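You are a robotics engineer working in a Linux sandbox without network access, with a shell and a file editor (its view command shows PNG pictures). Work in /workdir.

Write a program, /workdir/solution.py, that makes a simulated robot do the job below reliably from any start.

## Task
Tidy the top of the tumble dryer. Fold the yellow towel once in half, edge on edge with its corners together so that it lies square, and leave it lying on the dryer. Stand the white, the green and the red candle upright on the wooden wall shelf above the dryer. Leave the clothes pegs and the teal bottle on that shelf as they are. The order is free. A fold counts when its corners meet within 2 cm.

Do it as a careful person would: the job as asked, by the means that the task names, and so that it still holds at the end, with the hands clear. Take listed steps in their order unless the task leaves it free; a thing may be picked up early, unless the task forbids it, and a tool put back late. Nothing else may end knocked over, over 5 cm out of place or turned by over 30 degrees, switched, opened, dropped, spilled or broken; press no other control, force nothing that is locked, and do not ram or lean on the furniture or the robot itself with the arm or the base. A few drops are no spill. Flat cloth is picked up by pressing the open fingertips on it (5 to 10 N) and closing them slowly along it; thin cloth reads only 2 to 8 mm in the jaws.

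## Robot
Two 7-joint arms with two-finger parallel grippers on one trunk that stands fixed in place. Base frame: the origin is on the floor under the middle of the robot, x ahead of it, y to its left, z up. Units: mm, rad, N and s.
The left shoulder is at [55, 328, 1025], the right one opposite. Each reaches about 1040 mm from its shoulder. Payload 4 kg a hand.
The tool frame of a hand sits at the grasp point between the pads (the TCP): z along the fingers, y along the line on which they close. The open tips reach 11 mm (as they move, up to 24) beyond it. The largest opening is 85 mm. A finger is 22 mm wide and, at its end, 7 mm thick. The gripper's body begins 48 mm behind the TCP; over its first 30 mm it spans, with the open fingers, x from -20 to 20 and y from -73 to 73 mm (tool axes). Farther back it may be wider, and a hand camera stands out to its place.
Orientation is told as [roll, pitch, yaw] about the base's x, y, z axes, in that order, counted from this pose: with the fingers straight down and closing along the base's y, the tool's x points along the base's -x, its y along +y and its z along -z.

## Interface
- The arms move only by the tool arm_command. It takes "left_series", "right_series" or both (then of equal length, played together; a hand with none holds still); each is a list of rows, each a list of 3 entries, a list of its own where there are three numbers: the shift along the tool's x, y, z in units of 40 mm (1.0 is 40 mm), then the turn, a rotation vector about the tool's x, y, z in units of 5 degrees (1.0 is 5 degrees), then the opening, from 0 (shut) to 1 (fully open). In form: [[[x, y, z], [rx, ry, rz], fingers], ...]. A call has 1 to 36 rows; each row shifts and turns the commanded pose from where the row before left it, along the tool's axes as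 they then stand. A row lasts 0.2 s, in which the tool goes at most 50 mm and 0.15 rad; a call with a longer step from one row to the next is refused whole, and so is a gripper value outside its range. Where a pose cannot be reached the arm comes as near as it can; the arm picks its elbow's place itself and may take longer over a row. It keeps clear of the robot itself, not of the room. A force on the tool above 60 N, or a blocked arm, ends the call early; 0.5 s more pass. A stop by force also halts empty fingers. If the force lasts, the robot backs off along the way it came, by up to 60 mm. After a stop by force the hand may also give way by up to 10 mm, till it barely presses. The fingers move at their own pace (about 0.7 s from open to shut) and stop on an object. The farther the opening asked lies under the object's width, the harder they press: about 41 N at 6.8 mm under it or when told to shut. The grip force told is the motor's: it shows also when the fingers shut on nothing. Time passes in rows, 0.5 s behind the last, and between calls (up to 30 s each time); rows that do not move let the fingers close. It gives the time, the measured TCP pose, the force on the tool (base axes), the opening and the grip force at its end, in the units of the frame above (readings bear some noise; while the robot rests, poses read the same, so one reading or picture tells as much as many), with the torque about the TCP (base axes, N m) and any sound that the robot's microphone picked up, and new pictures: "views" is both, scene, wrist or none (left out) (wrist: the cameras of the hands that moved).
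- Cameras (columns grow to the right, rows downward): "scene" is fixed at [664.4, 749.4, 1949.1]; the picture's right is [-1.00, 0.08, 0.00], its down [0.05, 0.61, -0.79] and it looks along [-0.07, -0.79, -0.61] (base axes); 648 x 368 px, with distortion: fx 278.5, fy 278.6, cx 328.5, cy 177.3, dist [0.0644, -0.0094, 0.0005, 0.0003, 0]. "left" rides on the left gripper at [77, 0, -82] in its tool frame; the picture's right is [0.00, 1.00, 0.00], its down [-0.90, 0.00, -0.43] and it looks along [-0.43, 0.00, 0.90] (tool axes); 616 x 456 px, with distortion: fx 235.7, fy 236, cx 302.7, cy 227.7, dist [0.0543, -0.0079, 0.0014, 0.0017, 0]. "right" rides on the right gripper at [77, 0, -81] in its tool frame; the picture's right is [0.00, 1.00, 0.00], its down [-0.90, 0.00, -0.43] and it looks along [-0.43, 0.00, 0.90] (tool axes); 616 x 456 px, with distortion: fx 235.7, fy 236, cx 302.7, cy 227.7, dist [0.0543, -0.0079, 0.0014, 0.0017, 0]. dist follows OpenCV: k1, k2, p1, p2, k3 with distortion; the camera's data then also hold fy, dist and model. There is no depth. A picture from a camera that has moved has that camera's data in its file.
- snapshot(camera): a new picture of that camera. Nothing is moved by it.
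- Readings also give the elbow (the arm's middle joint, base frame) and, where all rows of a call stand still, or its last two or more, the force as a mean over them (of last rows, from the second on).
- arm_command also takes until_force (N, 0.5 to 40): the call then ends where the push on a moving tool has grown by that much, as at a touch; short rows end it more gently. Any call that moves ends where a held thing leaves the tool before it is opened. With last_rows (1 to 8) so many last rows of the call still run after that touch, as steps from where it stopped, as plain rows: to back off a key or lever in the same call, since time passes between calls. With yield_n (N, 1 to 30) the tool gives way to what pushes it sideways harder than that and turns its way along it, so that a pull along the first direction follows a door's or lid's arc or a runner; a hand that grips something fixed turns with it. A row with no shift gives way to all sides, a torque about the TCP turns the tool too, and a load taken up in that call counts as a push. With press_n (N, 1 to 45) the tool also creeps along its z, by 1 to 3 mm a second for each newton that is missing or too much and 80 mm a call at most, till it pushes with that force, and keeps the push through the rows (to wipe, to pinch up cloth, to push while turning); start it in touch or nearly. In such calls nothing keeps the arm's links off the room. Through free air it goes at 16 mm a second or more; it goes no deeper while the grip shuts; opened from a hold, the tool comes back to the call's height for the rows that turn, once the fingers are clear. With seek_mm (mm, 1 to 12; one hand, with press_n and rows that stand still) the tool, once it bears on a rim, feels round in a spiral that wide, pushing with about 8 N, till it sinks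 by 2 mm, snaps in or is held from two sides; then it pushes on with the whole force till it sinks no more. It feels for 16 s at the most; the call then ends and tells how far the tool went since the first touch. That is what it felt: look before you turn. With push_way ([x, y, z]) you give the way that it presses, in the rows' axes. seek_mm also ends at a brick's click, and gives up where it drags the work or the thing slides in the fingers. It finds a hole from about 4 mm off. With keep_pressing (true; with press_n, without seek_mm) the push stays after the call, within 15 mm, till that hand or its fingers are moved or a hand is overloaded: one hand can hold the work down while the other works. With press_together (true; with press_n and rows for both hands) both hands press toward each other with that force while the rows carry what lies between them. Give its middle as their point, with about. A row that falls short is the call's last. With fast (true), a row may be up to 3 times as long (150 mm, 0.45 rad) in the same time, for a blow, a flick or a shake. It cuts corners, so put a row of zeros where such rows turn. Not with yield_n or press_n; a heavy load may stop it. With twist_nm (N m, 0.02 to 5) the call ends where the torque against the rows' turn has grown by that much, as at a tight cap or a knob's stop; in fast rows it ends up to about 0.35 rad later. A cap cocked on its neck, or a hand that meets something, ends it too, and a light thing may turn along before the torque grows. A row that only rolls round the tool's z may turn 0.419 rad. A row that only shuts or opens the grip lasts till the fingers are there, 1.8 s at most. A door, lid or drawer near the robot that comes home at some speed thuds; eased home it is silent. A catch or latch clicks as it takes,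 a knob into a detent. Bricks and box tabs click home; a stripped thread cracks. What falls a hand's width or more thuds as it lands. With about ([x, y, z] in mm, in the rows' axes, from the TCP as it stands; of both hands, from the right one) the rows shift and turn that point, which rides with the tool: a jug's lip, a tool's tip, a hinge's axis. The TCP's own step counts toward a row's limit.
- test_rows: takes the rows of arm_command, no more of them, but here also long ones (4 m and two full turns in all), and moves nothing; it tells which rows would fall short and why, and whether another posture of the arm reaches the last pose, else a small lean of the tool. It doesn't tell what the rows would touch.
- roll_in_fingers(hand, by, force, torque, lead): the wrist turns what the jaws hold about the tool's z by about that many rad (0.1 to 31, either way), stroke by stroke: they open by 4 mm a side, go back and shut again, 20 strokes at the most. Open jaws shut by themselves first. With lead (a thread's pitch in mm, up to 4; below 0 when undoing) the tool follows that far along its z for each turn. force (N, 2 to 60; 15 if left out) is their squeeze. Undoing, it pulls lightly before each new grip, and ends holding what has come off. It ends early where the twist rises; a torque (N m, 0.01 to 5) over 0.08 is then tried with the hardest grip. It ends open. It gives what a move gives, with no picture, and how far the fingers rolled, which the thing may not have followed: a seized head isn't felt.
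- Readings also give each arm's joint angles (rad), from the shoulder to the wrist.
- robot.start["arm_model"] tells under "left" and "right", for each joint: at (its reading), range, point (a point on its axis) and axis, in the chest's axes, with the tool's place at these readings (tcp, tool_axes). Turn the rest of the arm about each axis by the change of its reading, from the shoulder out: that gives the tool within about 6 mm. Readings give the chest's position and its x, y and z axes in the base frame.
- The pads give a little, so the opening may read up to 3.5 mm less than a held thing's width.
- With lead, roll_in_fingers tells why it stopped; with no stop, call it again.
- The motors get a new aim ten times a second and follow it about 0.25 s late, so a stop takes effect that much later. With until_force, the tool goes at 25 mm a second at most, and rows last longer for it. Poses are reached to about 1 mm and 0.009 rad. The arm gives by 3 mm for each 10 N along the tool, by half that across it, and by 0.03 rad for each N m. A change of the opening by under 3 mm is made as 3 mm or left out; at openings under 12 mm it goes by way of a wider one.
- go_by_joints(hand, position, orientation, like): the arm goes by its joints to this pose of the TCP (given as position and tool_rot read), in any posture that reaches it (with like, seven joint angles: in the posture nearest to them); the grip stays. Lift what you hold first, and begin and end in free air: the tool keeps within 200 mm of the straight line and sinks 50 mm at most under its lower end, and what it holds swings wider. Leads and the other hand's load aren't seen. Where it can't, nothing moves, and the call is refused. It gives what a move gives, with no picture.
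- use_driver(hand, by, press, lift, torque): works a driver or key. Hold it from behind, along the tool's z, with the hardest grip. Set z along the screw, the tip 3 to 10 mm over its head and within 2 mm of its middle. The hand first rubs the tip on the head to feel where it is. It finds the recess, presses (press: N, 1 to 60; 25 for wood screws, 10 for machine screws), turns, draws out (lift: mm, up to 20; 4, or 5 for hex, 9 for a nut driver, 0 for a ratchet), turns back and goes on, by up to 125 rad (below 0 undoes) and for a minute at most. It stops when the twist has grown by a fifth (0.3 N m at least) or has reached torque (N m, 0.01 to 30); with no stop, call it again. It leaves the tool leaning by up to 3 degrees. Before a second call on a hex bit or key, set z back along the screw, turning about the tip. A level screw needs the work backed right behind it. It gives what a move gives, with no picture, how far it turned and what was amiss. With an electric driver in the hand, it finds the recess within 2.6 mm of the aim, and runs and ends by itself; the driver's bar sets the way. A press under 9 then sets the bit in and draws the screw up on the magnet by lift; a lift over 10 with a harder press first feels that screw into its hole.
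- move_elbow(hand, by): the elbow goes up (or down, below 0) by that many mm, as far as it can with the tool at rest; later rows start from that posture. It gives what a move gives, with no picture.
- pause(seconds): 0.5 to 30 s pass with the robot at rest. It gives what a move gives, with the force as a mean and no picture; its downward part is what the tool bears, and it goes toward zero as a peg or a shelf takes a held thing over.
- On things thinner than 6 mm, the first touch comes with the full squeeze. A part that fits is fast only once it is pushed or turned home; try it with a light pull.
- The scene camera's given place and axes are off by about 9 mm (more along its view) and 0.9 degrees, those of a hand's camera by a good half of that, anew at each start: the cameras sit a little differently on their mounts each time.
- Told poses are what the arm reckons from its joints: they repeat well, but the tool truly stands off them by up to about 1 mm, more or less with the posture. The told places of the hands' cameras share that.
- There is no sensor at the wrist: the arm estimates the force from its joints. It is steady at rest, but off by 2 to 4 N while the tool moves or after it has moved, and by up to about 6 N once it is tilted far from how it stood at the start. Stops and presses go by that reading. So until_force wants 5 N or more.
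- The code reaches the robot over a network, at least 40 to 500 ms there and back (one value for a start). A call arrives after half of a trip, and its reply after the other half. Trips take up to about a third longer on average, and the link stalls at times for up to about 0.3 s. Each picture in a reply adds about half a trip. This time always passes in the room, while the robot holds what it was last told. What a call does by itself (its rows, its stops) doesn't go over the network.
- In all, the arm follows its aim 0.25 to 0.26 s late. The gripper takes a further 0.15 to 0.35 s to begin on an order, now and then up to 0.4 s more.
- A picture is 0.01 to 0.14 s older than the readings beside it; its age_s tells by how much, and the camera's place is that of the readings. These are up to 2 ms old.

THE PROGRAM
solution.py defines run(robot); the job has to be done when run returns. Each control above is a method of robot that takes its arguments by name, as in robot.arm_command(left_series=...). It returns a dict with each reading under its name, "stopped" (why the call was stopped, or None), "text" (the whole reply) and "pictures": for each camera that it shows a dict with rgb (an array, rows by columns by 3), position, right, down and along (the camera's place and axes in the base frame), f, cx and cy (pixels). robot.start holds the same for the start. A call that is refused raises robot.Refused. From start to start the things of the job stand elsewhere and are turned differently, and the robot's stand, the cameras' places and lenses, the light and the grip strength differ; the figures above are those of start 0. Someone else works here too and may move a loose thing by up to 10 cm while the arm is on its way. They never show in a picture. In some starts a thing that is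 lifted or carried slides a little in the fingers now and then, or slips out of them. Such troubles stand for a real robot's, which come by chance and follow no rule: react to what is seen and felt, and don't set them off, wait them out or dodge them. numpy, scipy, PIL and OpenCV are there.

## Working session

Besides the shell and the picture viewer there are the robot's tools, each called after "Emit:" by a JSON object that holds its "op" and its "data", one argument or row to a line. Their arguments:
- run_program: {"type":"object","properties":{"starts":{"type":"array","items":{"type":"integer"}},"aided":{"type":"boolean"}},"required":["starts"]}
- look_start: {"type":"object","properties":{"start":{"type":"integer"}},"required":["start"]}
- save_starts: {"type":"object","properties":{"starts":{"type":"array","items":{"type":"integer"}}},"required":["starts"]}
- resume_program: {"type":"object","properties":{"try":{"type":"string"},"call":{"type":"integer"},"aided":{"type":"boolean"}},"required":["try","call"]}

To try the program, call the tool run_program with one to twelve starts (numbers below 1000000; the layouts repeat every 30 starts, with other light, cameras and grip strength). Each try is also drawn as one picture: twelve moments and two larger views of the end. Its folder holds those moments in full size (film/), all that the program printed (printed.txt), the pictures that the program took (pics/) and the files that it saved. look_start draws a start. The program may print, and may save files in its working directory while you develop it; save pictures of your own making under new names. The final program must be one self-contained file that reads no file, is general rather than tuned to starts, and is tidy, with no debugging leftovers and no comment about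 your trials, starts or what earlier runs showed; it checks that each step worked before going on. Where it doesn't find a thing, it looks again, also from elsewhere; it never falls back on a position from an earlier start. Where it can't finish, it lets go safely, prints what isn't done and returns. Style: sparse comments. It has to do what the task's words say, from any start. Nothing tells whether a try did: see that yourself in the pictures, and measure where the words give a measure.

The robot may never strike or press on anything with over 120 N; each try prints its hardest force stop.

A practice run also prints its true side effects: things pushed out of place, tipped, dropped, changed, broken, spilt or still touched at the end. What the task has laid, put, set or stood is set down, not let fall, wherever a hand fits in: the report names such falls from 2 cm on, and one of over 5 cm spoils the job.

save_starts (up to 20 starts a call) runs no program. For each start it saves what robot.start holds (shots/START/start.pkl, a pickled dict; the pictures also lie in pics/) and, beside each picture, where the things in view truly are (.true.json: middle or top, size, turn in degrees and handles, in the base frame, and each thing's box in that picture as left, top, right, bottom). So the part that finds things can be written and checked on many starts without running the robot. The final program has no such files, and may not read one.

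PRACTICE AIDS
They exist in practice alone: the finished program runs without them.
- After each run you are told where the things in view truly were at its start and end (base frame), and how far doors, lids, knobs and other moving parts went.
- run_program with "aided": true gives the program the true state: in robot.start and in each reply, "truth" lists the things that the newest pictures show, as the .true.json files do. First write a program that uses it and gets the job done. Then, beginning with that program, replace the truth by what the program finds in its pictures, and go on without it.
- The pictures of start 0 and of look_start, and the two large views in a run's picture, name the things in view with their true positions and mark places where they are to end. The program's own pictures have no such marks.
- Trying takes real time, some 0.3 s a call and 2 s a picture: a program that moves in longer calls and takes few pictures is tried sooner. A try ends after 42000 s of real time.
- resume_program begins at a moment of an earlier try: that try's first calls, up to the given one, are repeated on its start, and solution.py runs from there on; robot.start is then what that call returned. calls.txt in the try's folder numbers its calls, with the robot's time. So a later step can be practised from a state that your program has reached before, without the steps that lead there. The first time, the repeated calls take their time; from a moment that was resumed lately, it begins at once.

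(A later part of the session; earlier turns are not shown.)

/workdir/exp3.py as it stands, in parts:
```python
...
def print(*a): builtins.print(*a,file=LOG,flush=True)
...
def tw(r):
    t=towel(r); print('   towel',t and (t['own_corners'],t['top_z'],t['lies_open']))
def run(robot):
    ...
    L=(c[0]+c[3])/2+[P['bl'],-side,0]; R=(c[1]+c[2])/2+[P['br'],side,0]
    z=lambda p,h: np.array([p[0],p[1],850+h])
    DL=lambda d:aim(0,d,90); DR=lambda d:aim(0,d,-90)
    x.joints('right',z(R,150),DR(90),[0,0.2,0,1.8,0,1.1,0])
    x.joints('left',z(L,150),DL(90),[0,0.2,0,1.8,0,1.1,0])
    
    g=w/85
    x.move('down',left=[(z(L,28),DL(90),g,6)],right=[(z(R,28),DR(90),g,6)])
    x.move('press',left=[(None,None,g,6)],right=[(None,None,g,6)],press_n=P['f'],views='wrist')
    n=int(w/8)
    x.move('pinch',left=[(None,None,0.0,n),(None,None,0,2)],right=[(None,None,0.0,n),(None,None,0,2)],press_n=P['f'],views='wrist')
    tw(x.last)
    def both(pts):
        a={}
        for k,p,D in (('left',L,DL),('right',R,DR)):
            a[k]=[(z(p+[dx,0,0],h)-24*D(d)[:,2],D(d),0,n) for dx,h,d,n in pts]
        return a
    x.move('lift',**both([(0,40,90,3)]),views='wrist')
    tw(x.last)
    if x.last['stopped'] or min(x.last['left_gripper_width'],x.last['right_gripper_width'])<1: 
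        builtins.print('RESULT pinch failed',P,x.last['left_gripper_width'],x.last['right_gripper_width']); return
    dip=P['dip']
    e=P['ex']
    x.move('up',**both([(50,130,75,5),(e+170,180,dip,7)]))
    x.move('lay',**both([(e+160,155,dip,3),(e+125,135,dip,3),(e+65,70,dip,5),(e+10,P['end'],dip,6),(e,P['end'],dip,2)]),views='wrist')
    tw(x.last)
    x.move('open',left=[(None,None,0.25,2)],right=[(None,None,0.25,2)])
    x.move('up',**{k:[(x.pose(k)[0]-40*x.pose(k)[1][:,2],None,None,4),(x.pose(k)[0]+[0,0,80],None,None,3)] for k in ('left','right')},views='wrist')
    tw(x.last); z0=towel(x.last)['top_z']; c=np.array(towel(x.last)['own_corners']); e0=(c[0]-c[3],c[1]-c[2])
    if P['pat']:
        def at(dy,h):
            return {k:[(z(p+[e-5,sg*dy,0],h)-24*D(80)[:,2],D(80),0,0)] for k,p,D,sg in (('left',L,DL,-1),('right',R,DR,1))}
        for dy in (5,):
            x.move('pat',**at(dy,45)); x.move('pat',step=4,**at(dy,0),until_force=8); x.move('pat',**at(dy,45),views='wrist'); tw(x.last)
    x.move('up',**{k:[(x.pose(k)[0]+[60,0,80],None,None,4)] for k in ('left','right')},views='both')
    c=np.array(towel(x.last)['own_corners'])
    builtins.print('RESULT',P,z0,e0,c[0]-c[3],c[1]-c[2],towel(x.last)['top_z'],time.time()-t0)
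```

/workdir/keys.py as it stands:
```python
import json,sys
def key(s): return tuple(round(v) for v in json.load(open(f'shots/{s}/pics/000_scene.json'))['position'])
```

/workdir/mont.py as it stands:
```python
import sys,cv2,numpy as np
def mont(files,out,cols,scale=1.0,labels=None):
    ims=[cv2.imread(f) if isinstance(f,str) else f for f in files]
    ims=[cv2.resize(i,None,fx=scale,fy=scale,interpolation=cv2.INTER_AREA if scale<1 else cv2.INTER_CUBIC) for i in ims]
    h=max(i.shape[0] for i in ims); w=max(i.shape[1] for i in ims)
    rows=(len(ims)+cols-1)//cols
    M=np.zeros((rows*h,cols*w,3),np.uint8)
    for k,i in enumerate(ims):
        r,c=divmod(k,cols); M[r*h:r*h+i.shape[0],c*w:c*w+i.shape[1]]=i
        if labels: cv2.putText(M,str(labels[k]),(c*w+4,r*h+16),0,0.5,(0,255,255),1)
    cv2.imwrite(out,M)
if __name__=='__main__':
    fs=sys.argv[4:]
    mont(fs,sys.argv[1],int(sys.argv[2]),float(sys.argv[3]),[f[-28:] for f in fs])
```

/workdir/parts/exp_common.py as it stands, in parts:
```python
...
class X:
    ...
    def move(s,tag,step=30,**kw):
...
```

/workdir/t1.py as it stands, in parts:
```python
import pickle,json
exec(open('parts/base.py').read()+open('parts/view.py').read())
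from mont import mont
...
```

```bash
cd /workdir; grep -E "towel|^lay|^up" runs/009_start2/log.txt | cut -c1-110; python3 - <<'E'
import cv2,glob,numpy as np
from mont import mont
fs=sorted(glob.glob('runs/009_start2/pics/*left.png'))[-3:]+sorted(glob.glob('runs/009_start4/pics/*right.png'))[-1:]
mont([cv2.imread(f)[0:330,100:520] for f in fs],'v/a.png',4,1.1)
E
```

```text
   towel ([[405.0, 109.0, 853.0], [404.0, -235.0, 853.0], [694.0, -242.0, 854.0], [691.0, 101.0, 853.0]], 875.
   towel ([[411.0, 109.0, 853.0], [411.0, -235.0, 853.0], [689.0, -241.0, 854.0], [685.0, 102.0, 853.0]], 909.
up left t 35.5 [686.5, 81.1, 1045.7] [-0.78, 0.0, 1.565] F [-1.9, 1.2, 1.2] w 5.3 17.7 q [0.513, 0.478, -0.044
up right t 35.5 [688.6, -217.5, 1047.8] [0.782, 0.0, -1.572] F [-0.1, -1.0, 2.1] w 5.3 19.0 q [0.204, 0.367, -
lay left t 40.0 [517.0, 83.1, 880.2] [-0.786, -0.002, 1.576] F [-1.9, 1.5, 2.0] w 5.3 17.5 q [1.042, 0.548, 0.
lay right t 40.0 [519.3, -216.8, 879.2] [0.791, 0.0, -1.574] F [0.7, -1.7, 2.7] w 5.3 19.2 q [1.223, 0.707, 1.
   towel ([[638.0, 110.0, 853.0], [643.0, -230.0, 853.0], [679.0, -240.0, 855.0], [678.0, 101.0, 853.0]], 878.
up left t 44.6 [517.2, 82.6, 960.4] [-0.786, -0.002, 1.574] F [-1.6, 0.0, 2.0] w 21.1 0.1 q [1.096, 0.354, 0.3
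up right t 44.6 [519.9, -217.2, 959.9] [0.789, 0.002, -1.573] F [-0.5, -2.0, 3.8] w 21.1 0.1 q [1.382, 0.365, 
   towel ([[638.0, 110.0, 853.0], [643.0, -230.0, 853.0], [680.0, -240.0, 855.0], [678.0, 101.0, 853.0]], 872.
up left t 46.3 [576.6, 83.3, 1040.4] [-0.785, -0.002, 1.572] F [-2.0, 0.4, 1.5] w 21.1 0.0 q [0.855, 0.293, 0.
up right t 46.3 [580.1, -217.2, 1040.0] [0.789, 0.0, -1.574] F [0.5, -1.4, 5.3] w 21.1 0.0 q [0.894, 0.166, 0.
```

View /workdir/v/a.png

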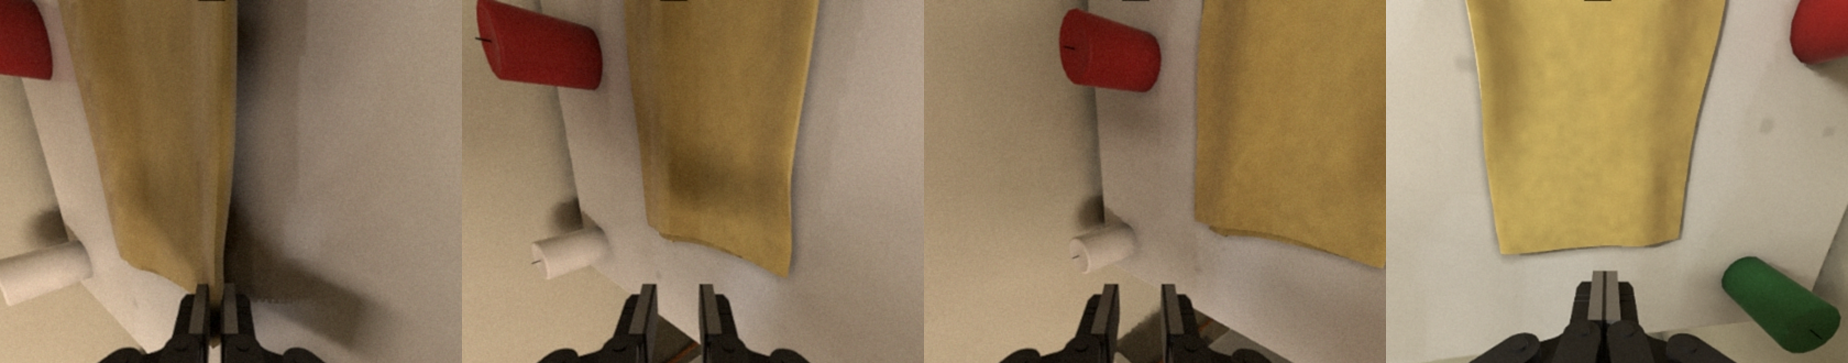

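```bash
cd /workdir; python3 - <<'E'
s=open('exp3.py').read()
a=s.index("    e=P['ex']"); b=s.index("    x.move('open'")
s=s[:a]+'''    x.move('up',**both(P['up'])); tw(x.last)
    x.last=robot.pause(seconds=1.0); tw(x.last)
    for seg in P['lay']:
        x.move('lay',**both(seg)); tw(x.last)
'''+s[b:]
s=s.replace("builtins.print('RESULT',P,z0,e0,","builtins.print('RESULT',")
s=s.replace(",views='wrist')",")")
open('exp3.py','w').write(s)
E
cat > mk3.py <<'E'
from keys import key
b=dict(w=56,side=22,f=7,dip=45,pat=0,bl=4,br=4)
up=[(30,135,80,5),(60,185,70,3),(200,185,50,6)]
PAR={6:dict(b,up=up,lay=[[(190,160,50,2),(130,150,55,3)],[(70,140,58,3)],[(20,125,60,3)],[(-40,70,65,4),(-90,14,70,5)]]),
36:dict(b,up=up,lay=[[(190,160,50,2),(130,150,55,3),(70,140,58,3),(20,125,60,3),(-40,70,65,4),(-90,14,70,5)]]),
14:dict(b,up=[(30,135,80,5),(60,185,70,3),(170,185,55,6)],lay=[[(160,160,55,2),(120,148,55,2)],[(80,136,58,2)],[(40,120,60,2)],[(-20,70,65,4),(-70,14,70,5)]]),
3:dict(b,up=[(30,135,80,5),(60,185,70,3),(170,185,55,6)],lay=[[(160,160,55,1),(120,145,55,1),(80,130,58,1),(40,115,60,1),(-20,70,65,2),(-70,14,70,5)]]),
}
open('solution.py','w').write(open('parts/base.py').read()+open('parts/exp_common.py').read()+'PAR='+repr({key(s):p for s,p in PAR.items()})+'\n'+open('exp3.py').read())
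E
python3 mk3.py
```

```text
(no output)
```

Emit:
{"op": "run_program", "data": {
  "starts": [6,36,14,3],
  "aided": true
}}

```text
start 6: the program ran to its end; ended at 61 s after 15 calls; force stops 0; side effects: none; picture: runs/010_start6/film.png
truly, at the start (base frame, mm): face towel middle [550.0, -121.0, 853.0], its own corners [[376.0, 59.0, 853.0], [374.0, -285.0, 853.0], [715.0, -293.0, 853.0], [717.0, 50.0, 853.0]], 100% lying open; tumble dryer top top [585.0, -120.0, 850.0], turned -90.0 degrees; pillar candle middle [821.0, 130.0, 894.0], turned -163.0 degrees; laundry shelf top [800.0, -340.0, 1450.0], turned -90.0 degrees; pillar candle middle [827.0, -284.0, 894.0], turned -46.0 degrees; pillar candle middle [815.0, -69.0, 894.0], turned -146.0 degrees; tumble dryer power button middle [294.0, -270.0, 760.0], slid to -0.0 (shut 0.0, open 2.0); tumble dryer program dial middle [286.0, -115.0, 776.0], turned to -0.0 degrees (shut 0.0, open 315.0); tumble dryer water tank middle [368.0, 68.0, 768.0], slid to 0.0 (shut 0.0, open 200.0)
truly, at the end (base frame, mm): face towel middle [529.0, -120.0, 857.0], its own corners [[605.0, 58.0, 853.0], [603.0, -284.0, 853.0], [609.0, -291.0, 859.0], [607.0, 52.0, 859.0]], 53% lying open; tumble dryer top top [585.0, -120.0, 850.0], turned -90.0 degrees; pillar candle middle [821.0, 130.0, 894.0], turned -163.0 degrees; laundry shelf top [800.0, -340.0, 1450.0], turned -90.0 degrees; pillar candle middle [827.0, -284.0, 894.0], turned -46.0 degrees; pillar candle middle [815.0, -69.0, 894.0], turned -146.0 degrees; tumble dryer water tank middle [368.0, 68.0, 768.0], slid to 0.0 (shut 0.0, open 200.0)
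truly, parts that move: tumble dryer power button slides from 0 (shut) to 2 (open) mm: -0 at the start, -0 to -0 on the way, -0 at the end; tumble dryer program dial turns from 0 (shut) to 315 (open) degrees: -0 at the start, -0 to -0 on the way, -0 at the end; tumble dryer water tank slides from 0 (shut) to 200 (open) mm: 0 at the start, 0 to 0 on the way, 0 at the end
RESULT [-2.  6. -6.] [-6.  7. -6.] 873.0 185.49764919281006

start 36: the program ran to its end; ended at 53 s after 12 calls; force stops 0; side effects: none; picture: runs/010_start36/film.png
truly, at the start (base frame, mm): face towel middle [550.0, -121.0, 853.0], its own corners [[376.0, 59.0, 853.0], [374.0, -285.0, 853.0], [715.0, -293.0, 853.0], [717.0, 50.0, 853.0]], 100% lying open; tumble dryer top top [585.0, -120.0, 850.0], turned -90.0 degrees; pillar candle middle [821.0, 130.0, 894.0], turned -163.0 degrees; laundry shelf top [800.0, -340.0, 1450.0], turned -90.0 degrees; pillar candle middle [827.0, -284.0, 894.0], turned -46.0 degrees; pillar candle middle [815.0, -69.0, 894.0], turned -146.0 degrees; tumble dryer start button middle [294.0, -375.0, 760.0], slid to -0.0 (shut 0.0, open 2.0); tumble dryer program dial middle [286.0, -115.0, 776.0], turned to -0.0 degrees (shut 0.0, open 315.0); tumble dryer water tank middle [368.0, 68.0, 768.0], slid to 0.0 (shut 0.0, open 200.0)
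truly, at the end (base frame, mm): face towel middle [526.0, -120.0, 856.0], its own corners [[604.0, 59.0, 853.0], [602.0, -283.0, 853.0], [599.0, -294.0, 859.0], [605.0, 49.0, 859.0]], 55% lying open; tumble dryer top top [585.0, -120.0, 850.0], turned -90.0 degrees; pillar candle middle [821.0, 130.0, 894.0], turned -163.0 degrees; laundry shelf top [800.0, -340.0, 1450.0], turned -90.0 degrees; pillar candle middle [827.0, -284.0, 894.0], turned -46.0 degrees; pillar candle middle [815.0, -69.0, 894.0], turned -146.0 degrees; tumble dryer water tank middle [368.0, 68.0, 768.0], slid to 0.0 (shut 0.0, open 200.0)
truly, parts that move: tumble dryer start button slides from 0 (shut) to 2 (open) mm: -0 at the start, -0 to -0 on the way, -0 at the end; tumble dryer program dial turns from 0 (shut) to 315 (open) degrees: -0 at the start, -0 to -0 on the way, -0 at the end; tumble dryer water tank slides from 0 (shut) to 200 (open) mm: 0 at the start, 0 to 0 on the way, 0 at the end
RESULT [-1. 10. -6.] [ 3. 11. -6.] 872.0 163.0824601650238

start 14: the program ran to its end; ended at 62 s after 15 calls; force stops 0; side effects: none; picture: runs/010_start14/film.png
truly, at the start (base frame, mm): face towel middle [600.0, -171.0, 853.0], its own corners [[426.0, 9.0, 853.0], [424.0, -335.0, 853.0], [765.0, -343.0, 853.0], [767.0, 0.0, 853.0]], 100% lying open; tumble dryer top top [635.0, -170.0, 850.0], turned -90.0 degrees; pillar candle middle [872.0, 60.0, 894.0], turned 9.0 degrees; laundry shelf top [850.0, -390.0, 1450.0], turned -90.0 degrees; pillar candle middle [863.0, -219.0, 894.0], turned -35.0 degrees; pillar candle middle [888.0, -111.0, 894.0], turned 129.0 degrees; tumble dryer power button middle [344.0, -320.0, 760.0], slid to -0.0 (shut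 0.0, open 2.0); tumble dryer start button middle [344.0, -425.0, 760.0], slid to -0.0 (shut 0.0, open 2.0); tumble dryer program dial middle [336.0, -165.0, 776.0], turned to -0.0 degrees (shut 0.0, open 315.0)
truly, at the end (base frame, mm): face towel middle [597.0, -172.0, 856.0], its own corners [[674.0, 8.0, 853.0], [671.0, -335.0, 853.0], [672.0, -347.0, 859.0], [679.0, -4.0, 858.0]], 55% lying open; tumble dryer top top [635.0, -170.0, 850.0], turned -90.0 degrees; pillar candle middle [872.0, 60.0, 894.0], turned 9.0 degrees; laundry shelf top [850.0, -390.0, 1450.0], turned -90.0 degrees; pillar candle middle [863.0, -219.0, 894.0], turned -35.0 degrees; pillar candle middle [888.0, -111.0, 894.0], turned 129.0 degrees; tumble dryer water tank middle [418.0, 18.0, 768.0], slid to 0.0 (shut 0.0, open 200.0); tumble dryer program dial middle [336.0, -165.0, 776.0], turned to -0.0 degrees (shut 0.0, open 315.0)
truly, parts that move: tumble dryer power button slides from 0 (shut) to 2 (open) mm: -0 at the start, -0 to -0 on the way, -0 at the end; tumble dryer start button slides from 0 (shut) to 2 (open) mm: -0 at the start, -0 to -0 on the way, -0 at the end; tumble dryer program dial turns from 0 (shut) to 315 (open) degrees: -0 at the start, -0 to -0 on the way, -0 at the end; tumble dryer water tank slides from 0 (shut) to 200 (open) mm: 0 at the start, 0 to 0 on the way, 0 at the end
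RESULT [-5. 12. -5.] [-1. 12. -6.] 873.0 202.982590675354

start 3: the program ran to its end; ended at 57 s after 12 calls; force stops 0; side effects: none; picture: runs/010_start3/film.png
truly, at the start (base frame, mm): face towel middle [600.0, -171.0, 853.0], its own corners [[426.0, 9.0, 853.0], [424.0, -335.0, 853.0], [765.0, -343.0, 853.0], [767.0, 0.0, 853.0]], 100% lying open; tumble dryer top top [635.0, -170.0, 850.0], turned -90.0 degrees; pillar candle middle [851.0, -99.0, 894.0], turned -142.0 degrees; laundry shelf top [850.0, -390.0, 1450.0], turned -90.0 degrees; pillar candle middle [814.0, -429.0, 894.0], turned 88.0 degrees; pillar candle middle [841.0, -293.0, 894.0], turned 110.0 degrees; tumble dryer power button middle [344.0, -320.0, 760.0], slid to -0.0 (shut 0.0, open 2.0); tumble dryer start button middle [344.0, -425.0, 760.0], slid to -0.0 (shut 0.0, open 2.0); tumble dryer program dial middle [336.0, -165.0, 776.0], turned to -0.0 degrees (shut 0.0, open 315.0)
truly, at the end (base frame, mm): face towel middle [598.0, -171.0, 856.0], its own corners [[676.0, 8.0, 853.0], [668.0, -335.0, 853.0], [675.0, -346.0, 859.0], [679.0, -3.0, 858.0]], 55% lying open; tumble dryer top top [635.0, -170.0, 850.0], turned -90.0 degrees; pillar candle middle [851.0, -99.0, 894.0], turned -142.0 degrees; laundry shelf top [850.0, -390.0, 1450.0], turned -90.0 degrees; pillar candle middle [814.0, -429.0, 894.0], turned 88.0 degrees; pillar candle middle [841.0, -293.0, 894.0], turned 110.0 degrees; tumble dryer water tank middle [418.0, 18.0, 768.0], slid to 0.0 (shut 0.0, open 200.0); tumble dryer program dial middle [336.0, -165.0, 776.0], turned to -0.0 degrees (shut 0.0, open 315.0)
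truly, parts that move: tumble dryer power button slides from 0 (shut) to 2 (open) mm: -0 at the start, -0 to -0 on the way, -0 at the end; tumble dryer start button slides from 0 (shut) to 2 (open) mm: -0 at the start, -0 to -0 on the way, -0 at the end; tumble dryer program dial turns from 0 (shut) to 315 (open) degrees: -0 at the start, -0 to -0 on the way, -0 at the end; tumble dryer water tank slides from 0 (shut) to 200 (open) mm: 0 at the start, 0 to 0 on the way, 0 at the end
RESULT [-3. 11. -5.] [-7. 11. -6.] 873.0 167.46577429771423
```

```bash
cd /workdir; for s in 6 14 3; do echo == $s; grep -E "towel|^(lay|up|press|pinch) left" runs/010_start$s/log.txt | sed -E 's/\] \[.*F/] F/; s/ q \[.*\]//; s/\.0//g' | cut -c1-130 | head -17; done
```

```text
== 6
press left t 27.9 [550.4, 32.5, 873.3] F [-0.1, 0.5, 5.8] w 56.3 0.4 None
pinch left t 38.5 [550.6, 31.8, 877.6] F [-1.6, -1.7, 7.4] w 8.1 4.8 None
   towel ([[405, 59, 853], [402, -286, 853], [692, -294, 854], [693, 50, 853]], 874, 0.91)
   towel ([[413, 60, 853], [408, -284, 853], [687, -293, 854], [689, 50, 853]], 907, 0.87)
up left t 43.7 [736.1, 33.2, 1052.4] F [1.4, -2.9, -0.5] w 4.9 27.7 None
   towel ([[752, 60, 884], [754, -281, 884], [771, -290, 887], [775, 50, 890]], 1049, 0.12)
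   towel ([[743, 60, 885], [747, -281, 884], [761, -290, 886], [769, 50, 890]], 1049, 0.12)
lay left t 47.6 [667, 32.6, 1019.6] F [-1, -1.8, -0.2] w 4.9 27.5 None
   towel ([[688, 58, 853], [690, -282, 853], [710, -290, 854], [693, 52, 857]], 1015, 0.14)
lay left t 49.1 [608.1, 32, 1011.1] F [-0.9, -2.2, -0.1] w 4.9 27.9 None
   towel ([[662, 58, 853], [660, -284, 853], [669, -291, 854], [665, 51, 858]], 1007, 0.21)
lay left t 50.8 [557.7, 32.3, 995.3] F [0.1, -2.4, -1.1] w 4.9 27.7 None
   towel ([[631, 59, 853], [631, -283, 853], [638, -290, 857], [632, 52, 859]], 991, 0.26)
lay left t 53.7 [453.3, 32.3, 886.8] F [1.5, -1.4, -0.5] w 4.9 27.6 None
   towel ([[605, 58, 853], [603, -284, 853], [609, -291, 859], [606, 52, 859]], 881, 0.5)
up left t 58.1 [452.8, 31.8, 966.8] F [1, -0.3, -0.6] w 20.9 0 None
   towel ([[605, 58, 853], [603, -284, 853], [609, -291, 859], [607, 52, 859]], 873, 0.53)
== 14
press left t 27.9 [600.1, -17.5, 876] F [-2.5, 0.2, 7.6] w 56.9 1.8 None
pinch left t 41.7 [600.2, -18.3, 880.4] F [-1.6, -0.1, 7] w 7.6 5.4 None
   towel ([[455, 9, 853], [454, -335, 853], [743, -343, 854], [742, 0, 853]], 873, 0.9)
   towel ([[459, 10, 853], [458, -334, 853], [737, -343, 854], [740, 0, 853]], 904, 0.87)
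up left t 46.7 [757.1, -18.9, 1054.2] F [-0.1, 0.7, -1.5] w 6.8 2.8 None
   towel ([[790, 6, 883], [771, -335, 885], [798, -349, 896], [798, -8, 885]], 1050, 0.13)
   towel ([[780, 7, 882], [769, -335, 885], [788, -349, 896], [787, -8, 884]], 1050, 0.12)
lay left t 50.1 [706.8, -16.7, 1017.6] F [0.9, 0.9, -1.1] w 6.8 3.5 None
   towel ([[757, 6, 853], [733, -335, 853], [748, -348, 860], [761, -6, 855]], 1013, 0.18)
lay left t 51.3 [667.2, -17.9, 1007] F [-1.4, -0.1, -0.3] w 6.8 3.2 None
   towel ([[730, 7, 853], [723, -335, 853], [730, -347, 857], [735, -6, 857]], 1003, 0.24)
lay left t 52.5 [628.9, -17.7, 990.5] F [0.3, -0.2, -1.1] w 6.8 2.4 None
   towel ([[707, 6, 853], [699, -336, 853], [702, -348, 858], [710, -6, 858]], 987, 0.29)
lay left t 55.2 [522.8, -17.9, 886.9] F [0.2, 0.2, -0.5] w 6.8 3.3 None
   towel ([[674, 8, 853], [671, -334, 853], [672, -347, 859], [679, -4, 858]], 883, 0.53)
up left t 59.4 [522.4, -17.8, 966.4] F [0.3, -0.8, -1.7] w 20.8 0.1 None
   towel ([[674, 8, 853], [671, -335, 853], [672, -347, 859], [679, -4, 858]], 873, 0.55)
== 3
press left t 28.1 [600.8, -17.8, 873.6] F [-0.8, 1.6, 6.3] w 56 0.8 None
pinch left t 37 [600.9, -18.4, 877.6] F [-1.2, 0.4, 7.2] w 6.6 8.2 None
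   towel ([[454, 8, 853], [453, -336, 853], [743, -343, 854], [744, 0, 853]], 873, 0.91)
   towel ([[462, 10, 853], [457, -333, 853], [737, -343, 854], [739, 0, 853]], 905, 0.88)
up left t 42.3 [758.1, -17.7, 1054.3] F [-1.5, 0.6, -1.2] w 5.9 5.6 None
   towel ([[759, 9, 885], [753, -333, 885], [787, -347, 897], [789, -7, 888]], 1051, 0.12)
   towel ([[762, 8, 885], [761, -333, 885], [784, -347, 897], [788, -8, 888]], 1052, 0.13)
lay left t 46.8 [521.7, -17.4, 886.2] F [1.1, 0.6, 2] w 5.9 7.1 None
   towel ([[676, 8, 853], [668, -335, 853], [674, -346, 859], [679, -3, 858]], 884, 0.53)
up left t 55.1 [521.7, -17.3, 966.4] F [0.4, 0.5, -2.3] w 21.3 0 None
   towel ([[676, 8, 853], [668, -335, 853], [675, -346, 859], [679, -3, 858]], 873, 0.55)
up left t 56.7 [582.6, -16.7, 1046.5] F [-0.9, 1.6, -0.8] w 21.3 0.1 None
```

```bash
cd /workdir && ls -la . parts runs && cat parts/base.py parts/view.py
```

```text
.:
total 96
drwxr-xr-x  8 agent agent 4096 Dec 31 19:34 .
drwxr-xr-x 22 root  root  4096 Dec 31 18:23 ..
-rw-r--r--  1 agent agent  748 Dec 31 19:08 exp1.py
-rw-r--r--  1 agent agent 1553 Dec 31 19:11 exp2.py
-rw-r--r--  1 agent agent 2604 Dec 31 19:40 exp3.py
-rw-r--r--  1 agent agent 4651 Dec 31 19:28 exp4.py
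-rw-r--r--  1 agent agent  122 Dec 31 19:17 keys.py
-rw-r--r--  1 agent agent  478 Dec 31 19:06 kin_test.py
-rw-r--r--  1 agent agent  836 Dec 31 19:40 mk3.py
-rw-r--r--  1 agent agent  743 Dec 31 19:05 mont.py
drwxr-xr-x  2 agent agent 4096 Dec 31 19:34 parts
drwxr-xr-x  2 agent agent 4096 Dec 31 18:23 pics
drwxr-xr-x 25 agent agent 4096 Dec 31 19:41 runs
drwxr-xr-x 42 agent agent 4096 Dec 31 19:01 shots
-rw-r--r--  1 agent agent 8674 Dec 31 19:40 solution.py
drwxr-xr-x  3 agent agent 4096 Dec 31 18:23 start0
-rw-r--r--  1 agent agent  724 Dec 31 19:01 summ.py
-rw-r--r--  1 agent agent 1027 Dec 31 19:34 t1.py
drwxr-xr-x  2 agent agent 4096 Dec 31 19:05 v
-rw-r--r--  1 agent agent  450 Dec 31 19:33 vd.py
-rw-r--r--  1 agent agent  386 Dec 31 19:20 vw.py

parts:
total 20
drwxr-xr-x 2 agent agent 4096 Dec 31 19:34 .
drwxr-xr-x 8 agent agent 4096 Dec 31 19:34 ..
-rw-r--r-- 1 agent agent 2826 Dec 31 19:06 base.py
-rw-r--r-- 1 agent agent 2136 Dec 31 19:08 exp_common.py
-rw-r--r-- 1 agent agent 2386 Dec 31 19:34 view.py

runs:
total 100
drwxr-xr-x 25 agent agent 4096 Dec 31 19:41 .
drwxr-xr-x  8 agent agent 4096 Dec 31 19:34 ..
drwxr-xr-x  4 agent agent 4096 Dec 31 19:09 003_start0
drwxr-xr-x  4 agent agent 4096 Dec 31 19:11 004_start2
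drwxr-xr-x  4 agent agent 4096 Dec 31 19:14 005_start2
drwxr-xr-x  4 agent agent 4096 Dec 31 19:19 006_start2
drwxr-xr-x  4 agent agent 4096 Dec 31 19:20 006_start4
drwxr-xr-x  4 agent agent 4096 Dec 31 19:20 006_start5
drwxr-xr-x  4 agent agent 4096 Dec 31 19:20 006_start6
drwxr-xr-x  4 agent agent 4096 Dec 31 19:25 007_start2
drwxr-xr-x  4 agent agent 4096 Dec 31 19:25 007_start4
drwxr-xr-x  4 agent agent 4096 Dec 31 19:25 007_start5
drwxr-xr-x  4 agent agent 4096 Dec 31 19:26 007_start6
drwxr-xr-x  4 agent agent 4096 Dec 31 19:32 008_start1
drwxr-xr-x  4 agent agent 4096 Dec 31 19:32 008_start12
drwxr-xr-x  4 agent agent 4096 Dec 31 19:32 008_start26
drwxr-xr-x  4 agent agent 4096 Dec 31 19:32 008_start3
drwxr-xr-x  4 agent agent 4096 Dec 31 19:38 009_start2
drwxr-xr-x  4 agent agent 4096 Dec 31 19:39 009_start4
drwxr-xr-x  4 agent agent 4096 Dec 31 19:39 009_start5
drwxr-xr-x  4 agent agent 4096 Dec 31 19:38 009_start6
drwxr-xr-x  4 agent agent 4096 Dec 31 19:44 010_start14
drwxr-xr-x  4 agent agent 4096 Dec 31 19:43 010_start3
drwxr-xr-x  4 agent agent 4096 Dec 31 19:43 010_start36
drwxr-xr-x  4 agent agent 4096 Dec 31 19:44 010_start6
import numpy as np
import cv2
from scipy.spatial.transform import Rotation
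from scipy.optimize import least_squares

DOWN = np.diag([-1.0, 1.0, -1.0])
UP = np.array([0.0, 0.0, 1.0])


def unit(v):
    v = np.asarray(v, float)
    return v / np.linalg.norm(v)


def turn(vector):
    return Rotation.from_rotvec(vector).as_matrix()


def turn_of(matrix):
    return Rotation.from_matrix(matrix).as_rotvec()


def from_rpy(rpy):
    return Rotation.from_euler("xyz", rpy).as_matrix() @ DOWN


def to_rpy(axes):
    return Rotation.from_matrix(axes @ DOWN).as_euler("xyz")


def aim(heading, dip, roll=0.0):
    """Tool axes with the fingers along heading, dip below level, and the camera on top (degrees)."""
    h, d = np.radians([heading, dip])
    z = np.array([np.cos(h) * np.cos(d), np.sin(h) * np.cos(d), -np.sin(d)])
    y = np.array([np.sin(h), -np.cos(h), 0.0])
    return np.column_stack([np.cross(y, z), y, z]) @ turn([0, 0, np.radians(roll)])


class Chain:
    """Kinematics of one arm in the base frame."""

    def __init__(self, start, side):
        model = start["arm_model"][side]
        chest = np.array(start["chest axes"], float).T
        origin = np.array(start["chest position"], float)
        self.at = np.array(model["at"])
        self.limit = np.array(model["range"])
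        self.point = np.array(model["point"]) @ chest.T + origin
        self.axis = np.array([unit(chest @ a) for a in model["axis"]])
        self.tcp = chest @ model["tcp"] + origin
        self.axes = Rotation.from_matrix(chest @ np.array(model["tool_axes"]).T).as_matrix()
        self.shoulder = self.point[1]

    def forward(self, q):
        rot, shift = np.eye(3), np.zeros(3)
        points, axes = [], []
        for p, a, step in zip(self.point, self.axis, turn(self.axis * (q - self.at)[:, None])):
            points.append(rot @ p + shift)
            axes.append(rot @ a)
            shift = shift + rot @ (p - step @ p)
            rot = rot @ step
        return rot @ self.tcp + shift, rot @ self.axes, np.array(points), np.array(axes)

    def solve(self, pos, rot, seed, margin=0.12):
        """Joint angles near seed for a tool pose, or None."""
        q = np.array(seed, float)
        for step in range(60):
            p, r, points, axes = self.forward(q)
            err = np.r_[(pos - p) / 300, turn_of(rot @ r.T)]
            if np.abs(err).max() < 2e-3 and step > 3:
                return q
            jac = np.vstack([np.cross(axes, p - points).T / 300, axes.T])
            inv = jac.T @ np.linalg.inv(jac @ jac.T + 2e-3 * np.eye(6))
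            move = inv @ err + (0.3 if step < 20 else 0) * (np.eye(7) - inv @ jac) @ (seed - q)
            q = q + move * min(1.0, 0.4 / np.abs(move).max())
            q = np.clip(q, self.limit[:, 0] + margin, self.limit[:, 1] - margin)
        return None


class View:
    """One picture with its camera; mount is a correction [shift, turn] in the camera's own axes."""

    def __init__(self, picture, mount=np.zeros(6)):
        self.picture = picture
        self.rgb = np.ascontiguousarray(picture["rgb"], np.uint8)
        self.height, self.width = self.rgb.shape[:2]
        axes = np.column_stack([picture[k] for k in ("right", "down", "along")])
        self.origin = np.array(picture["position"]) + axes @ mount[:3]
        self.axes = axes @ turn(mount[3:])
        self.focal = np.array([picture["f"], picture.get("fy", picture["f"])])
        self.centre = np.array([picture["cx"], picture["cy"]])
        self.dist = np.array(picture.get("dist", np.zeros(5)), float)

    def project(self, points):
        """Pixels of base-frame points; far outside the picture where they are out of sight."""
        c = (np.asarray(points, float) - self.origin) @ self.axes
        depth = np.maximum(c[..., 2], 1e-3)
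        x, y = c[..., 0] / depth, c[..., 1] / depth
        k1, k2, p1, p2, k3 = self.dist
        r = np.minimum(x * x + y * y, 4.0)
        gain = 1 + r * (k1 + r * (k2 + r * k3))
        bent = np.stack([x * gain + 2 * p1 * x * y + p2 * (r + 2 * x * x),
                         y * gain + 2 * p2 * x * y + p1 * (r + 2 * y * y)], -1)
        return np.where((r < 4.0)[..., None], bent * self.focal + self.centre, -1e4)

    def rays(self, pixels):
        k = np.array([[self.focal[0], 0, self.centre[0]], [0, self.focal[1], self.centre[1]], [0, 0, 1]])
        flat = cv2.undistortPointsIter(np.asarray(pixels, float).reshape(-1, 1, 2), k, self.dist, None, None,
                                       (cv2.TERM_CRITERIA_COUNT, 20, 0))[:, 0]
        return np.column_stack([flat, np.ones(len(flat))]) @ self.axes.T

    def on_level(self, pixels, z):
        rays = self.rays(pixels)
        return self.origin + rays * ((z - self.origin[2]) / rays[:, 2:])

    def sample(self, image, pixels):
        """Values of image at pixels of any shape; zero outside."""
        flat = pixels.reshape(-1, 2).astype(np.float32)
        padded = np.zeros((-(-len(flat) // 1024) * 1024, 2), np.float32)
        padded[:len(flat)] = flat
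        got = cv2.remap(image, padded.reshape(-1, 1024, 2), None, cv2.INTER_LINEAR)
        return got.reshape((-1,) + image.shape[2:])[:len(flat)].reshape(pixels.shape[:-1] + image.shape[2:])
```

```bash
cd /workdir && cat parts/exp_common.py parts/exp3.py parts/exp4.py; cat parts/mk3.py 2>/dev/null || cat mk3.py
```

```text
import time, pickle
np.set_printoptions(precision=2, suppress=True, linewidth=200)
class X:
    def __init__(s, robot):
        s.r=robot; s.last=robot.start; s.n=0
        s.chain={k:Chain(robot.start,k) for k in ('left','right')} if 'arm_model' in robot.start else None
        s.grip={'left':1.0,'right':1.0}
    def pose(s,k): return np.array(s.last[k+'_position']), from_rpy(s.last[k+'_tool_rot'])
    def q(s,k): return np.array(s.last[k+'_joint angles'])
    def show(s,tag,ks=('left','right')):
        l=s.last
        for k in ks: print(tag,k,'t',l['time_s'],l[k+'_position'],l[k+'_tool_rot'],'F',l[k+'_contact_force'],'w',l[k+'_gripper_width'],l[k+'_grip_force'],'q',l[k+'_joint angles'],l['stopped'])
    def joints(s,k,p,R,seed):
        q=s.chain[k].solve(np.array(p,float),R,np.array(seed,float))
        print('want',q)
        try:
            s.last=s.r.go_by_joints(hand=k,position=[float(v) for v in p],orientation=[float(v) for v in to_rpy(R)],like=[float(v) for v in q])
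        except s.r.Refused as e: print('REFUSED',e)
        s.show('joints',[k])
    def rows(s,k,way,step=30,astep=0.1):
        p,R=s.pose(k); out=[]
        for P,Q,g,n in way:
            P=p if P is None else np.array(P,float); Q=R if Q is None else Q
            if g is not None: g0=s.grip[k]; s.grip[k]=g
            else: g0=g=s.grip[k]
            w=turn_of(R.T@Q)
            n=n or max(1,int(np.ceil(max(np.linalg.norm(P-p)/step,np.linalg.norm(w)/astep))))
            d=(P-p)/n
            for i in range(n):
                out.append([(R.T@d/40).tolist(),(np.degrees(w/n)/5).tolist(),float(g0+(g-g0)*(i+1)/n)]); R=R@turn(w/n)
            p=P
        return out
    def move(s,tag,step=30,**kw):
        a={}
        for k in ('left','right'):
            if k in kw: a[k+'_series']=s.rows(k,kw.pop(k),step)
        if len(a)==2:
            n=max(len(v) for v in a.values())
            for v in a.values():
                while len(v)<n: v.append([[0,0,0],[0,0,0],v[-1][2]])
        s.last=s.r.arm_command(**a,**kw); s.show(tag,[k[:-7] for k in a]); return s.last
    def snap(s,c):
        r=s.r.snapshot(camera=c); return r
from keys import key
b=dict(w=56,side=22,f=7,dip=45,pat=0,bl=4,br=4)
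up=[(30,135,80,5),(60,185,70,3),(200,185,50,6)]
PAR={6:dict(b,up=up,lay=[[(190,160,50,2),(130,150,55,3)],[(70,140,58,3)],[(20,125,60,3)],[(-40,70,65,4),(-90,14,70,5)]]),
36:dict(b,up=up,lay=[[(190,160,50,2),(130,150,55,3),(70,140,58,3),(20,125,60,3),(-40,70,65,4),(-90,14,70,5)]]),
14:dict(b,up=[(30,135,80,5),(60,185,70,3),(170,185,55,6)],lay=[[(160,160,55,2),(120,148,55,2)],[(80,136,58,2)],[(40,120,60,2)],[(-20,70,65,4),(-70,14,70,5)]]),
3:dict(b,up=[(30,135,80,5),(60,185,70,3),(170,185,55,6)],lay=[[(160,160,55,1),(120,145,55,1),(80,130,58,1),(40,115,60,1),(-20,70,65,2),(-70,14,70,5)]]),
}
open('solution.py','w').write(open('parts/base.py').read()+open('parts/exp_common.py').read()+'PAR='+repr({key(s):p for s,p in PAR.items()})+'\n'+open('exp3.py').read())cat: parts/exp3.py: No such file or directory
cat: parts/exp4.py: No such file or directory
```

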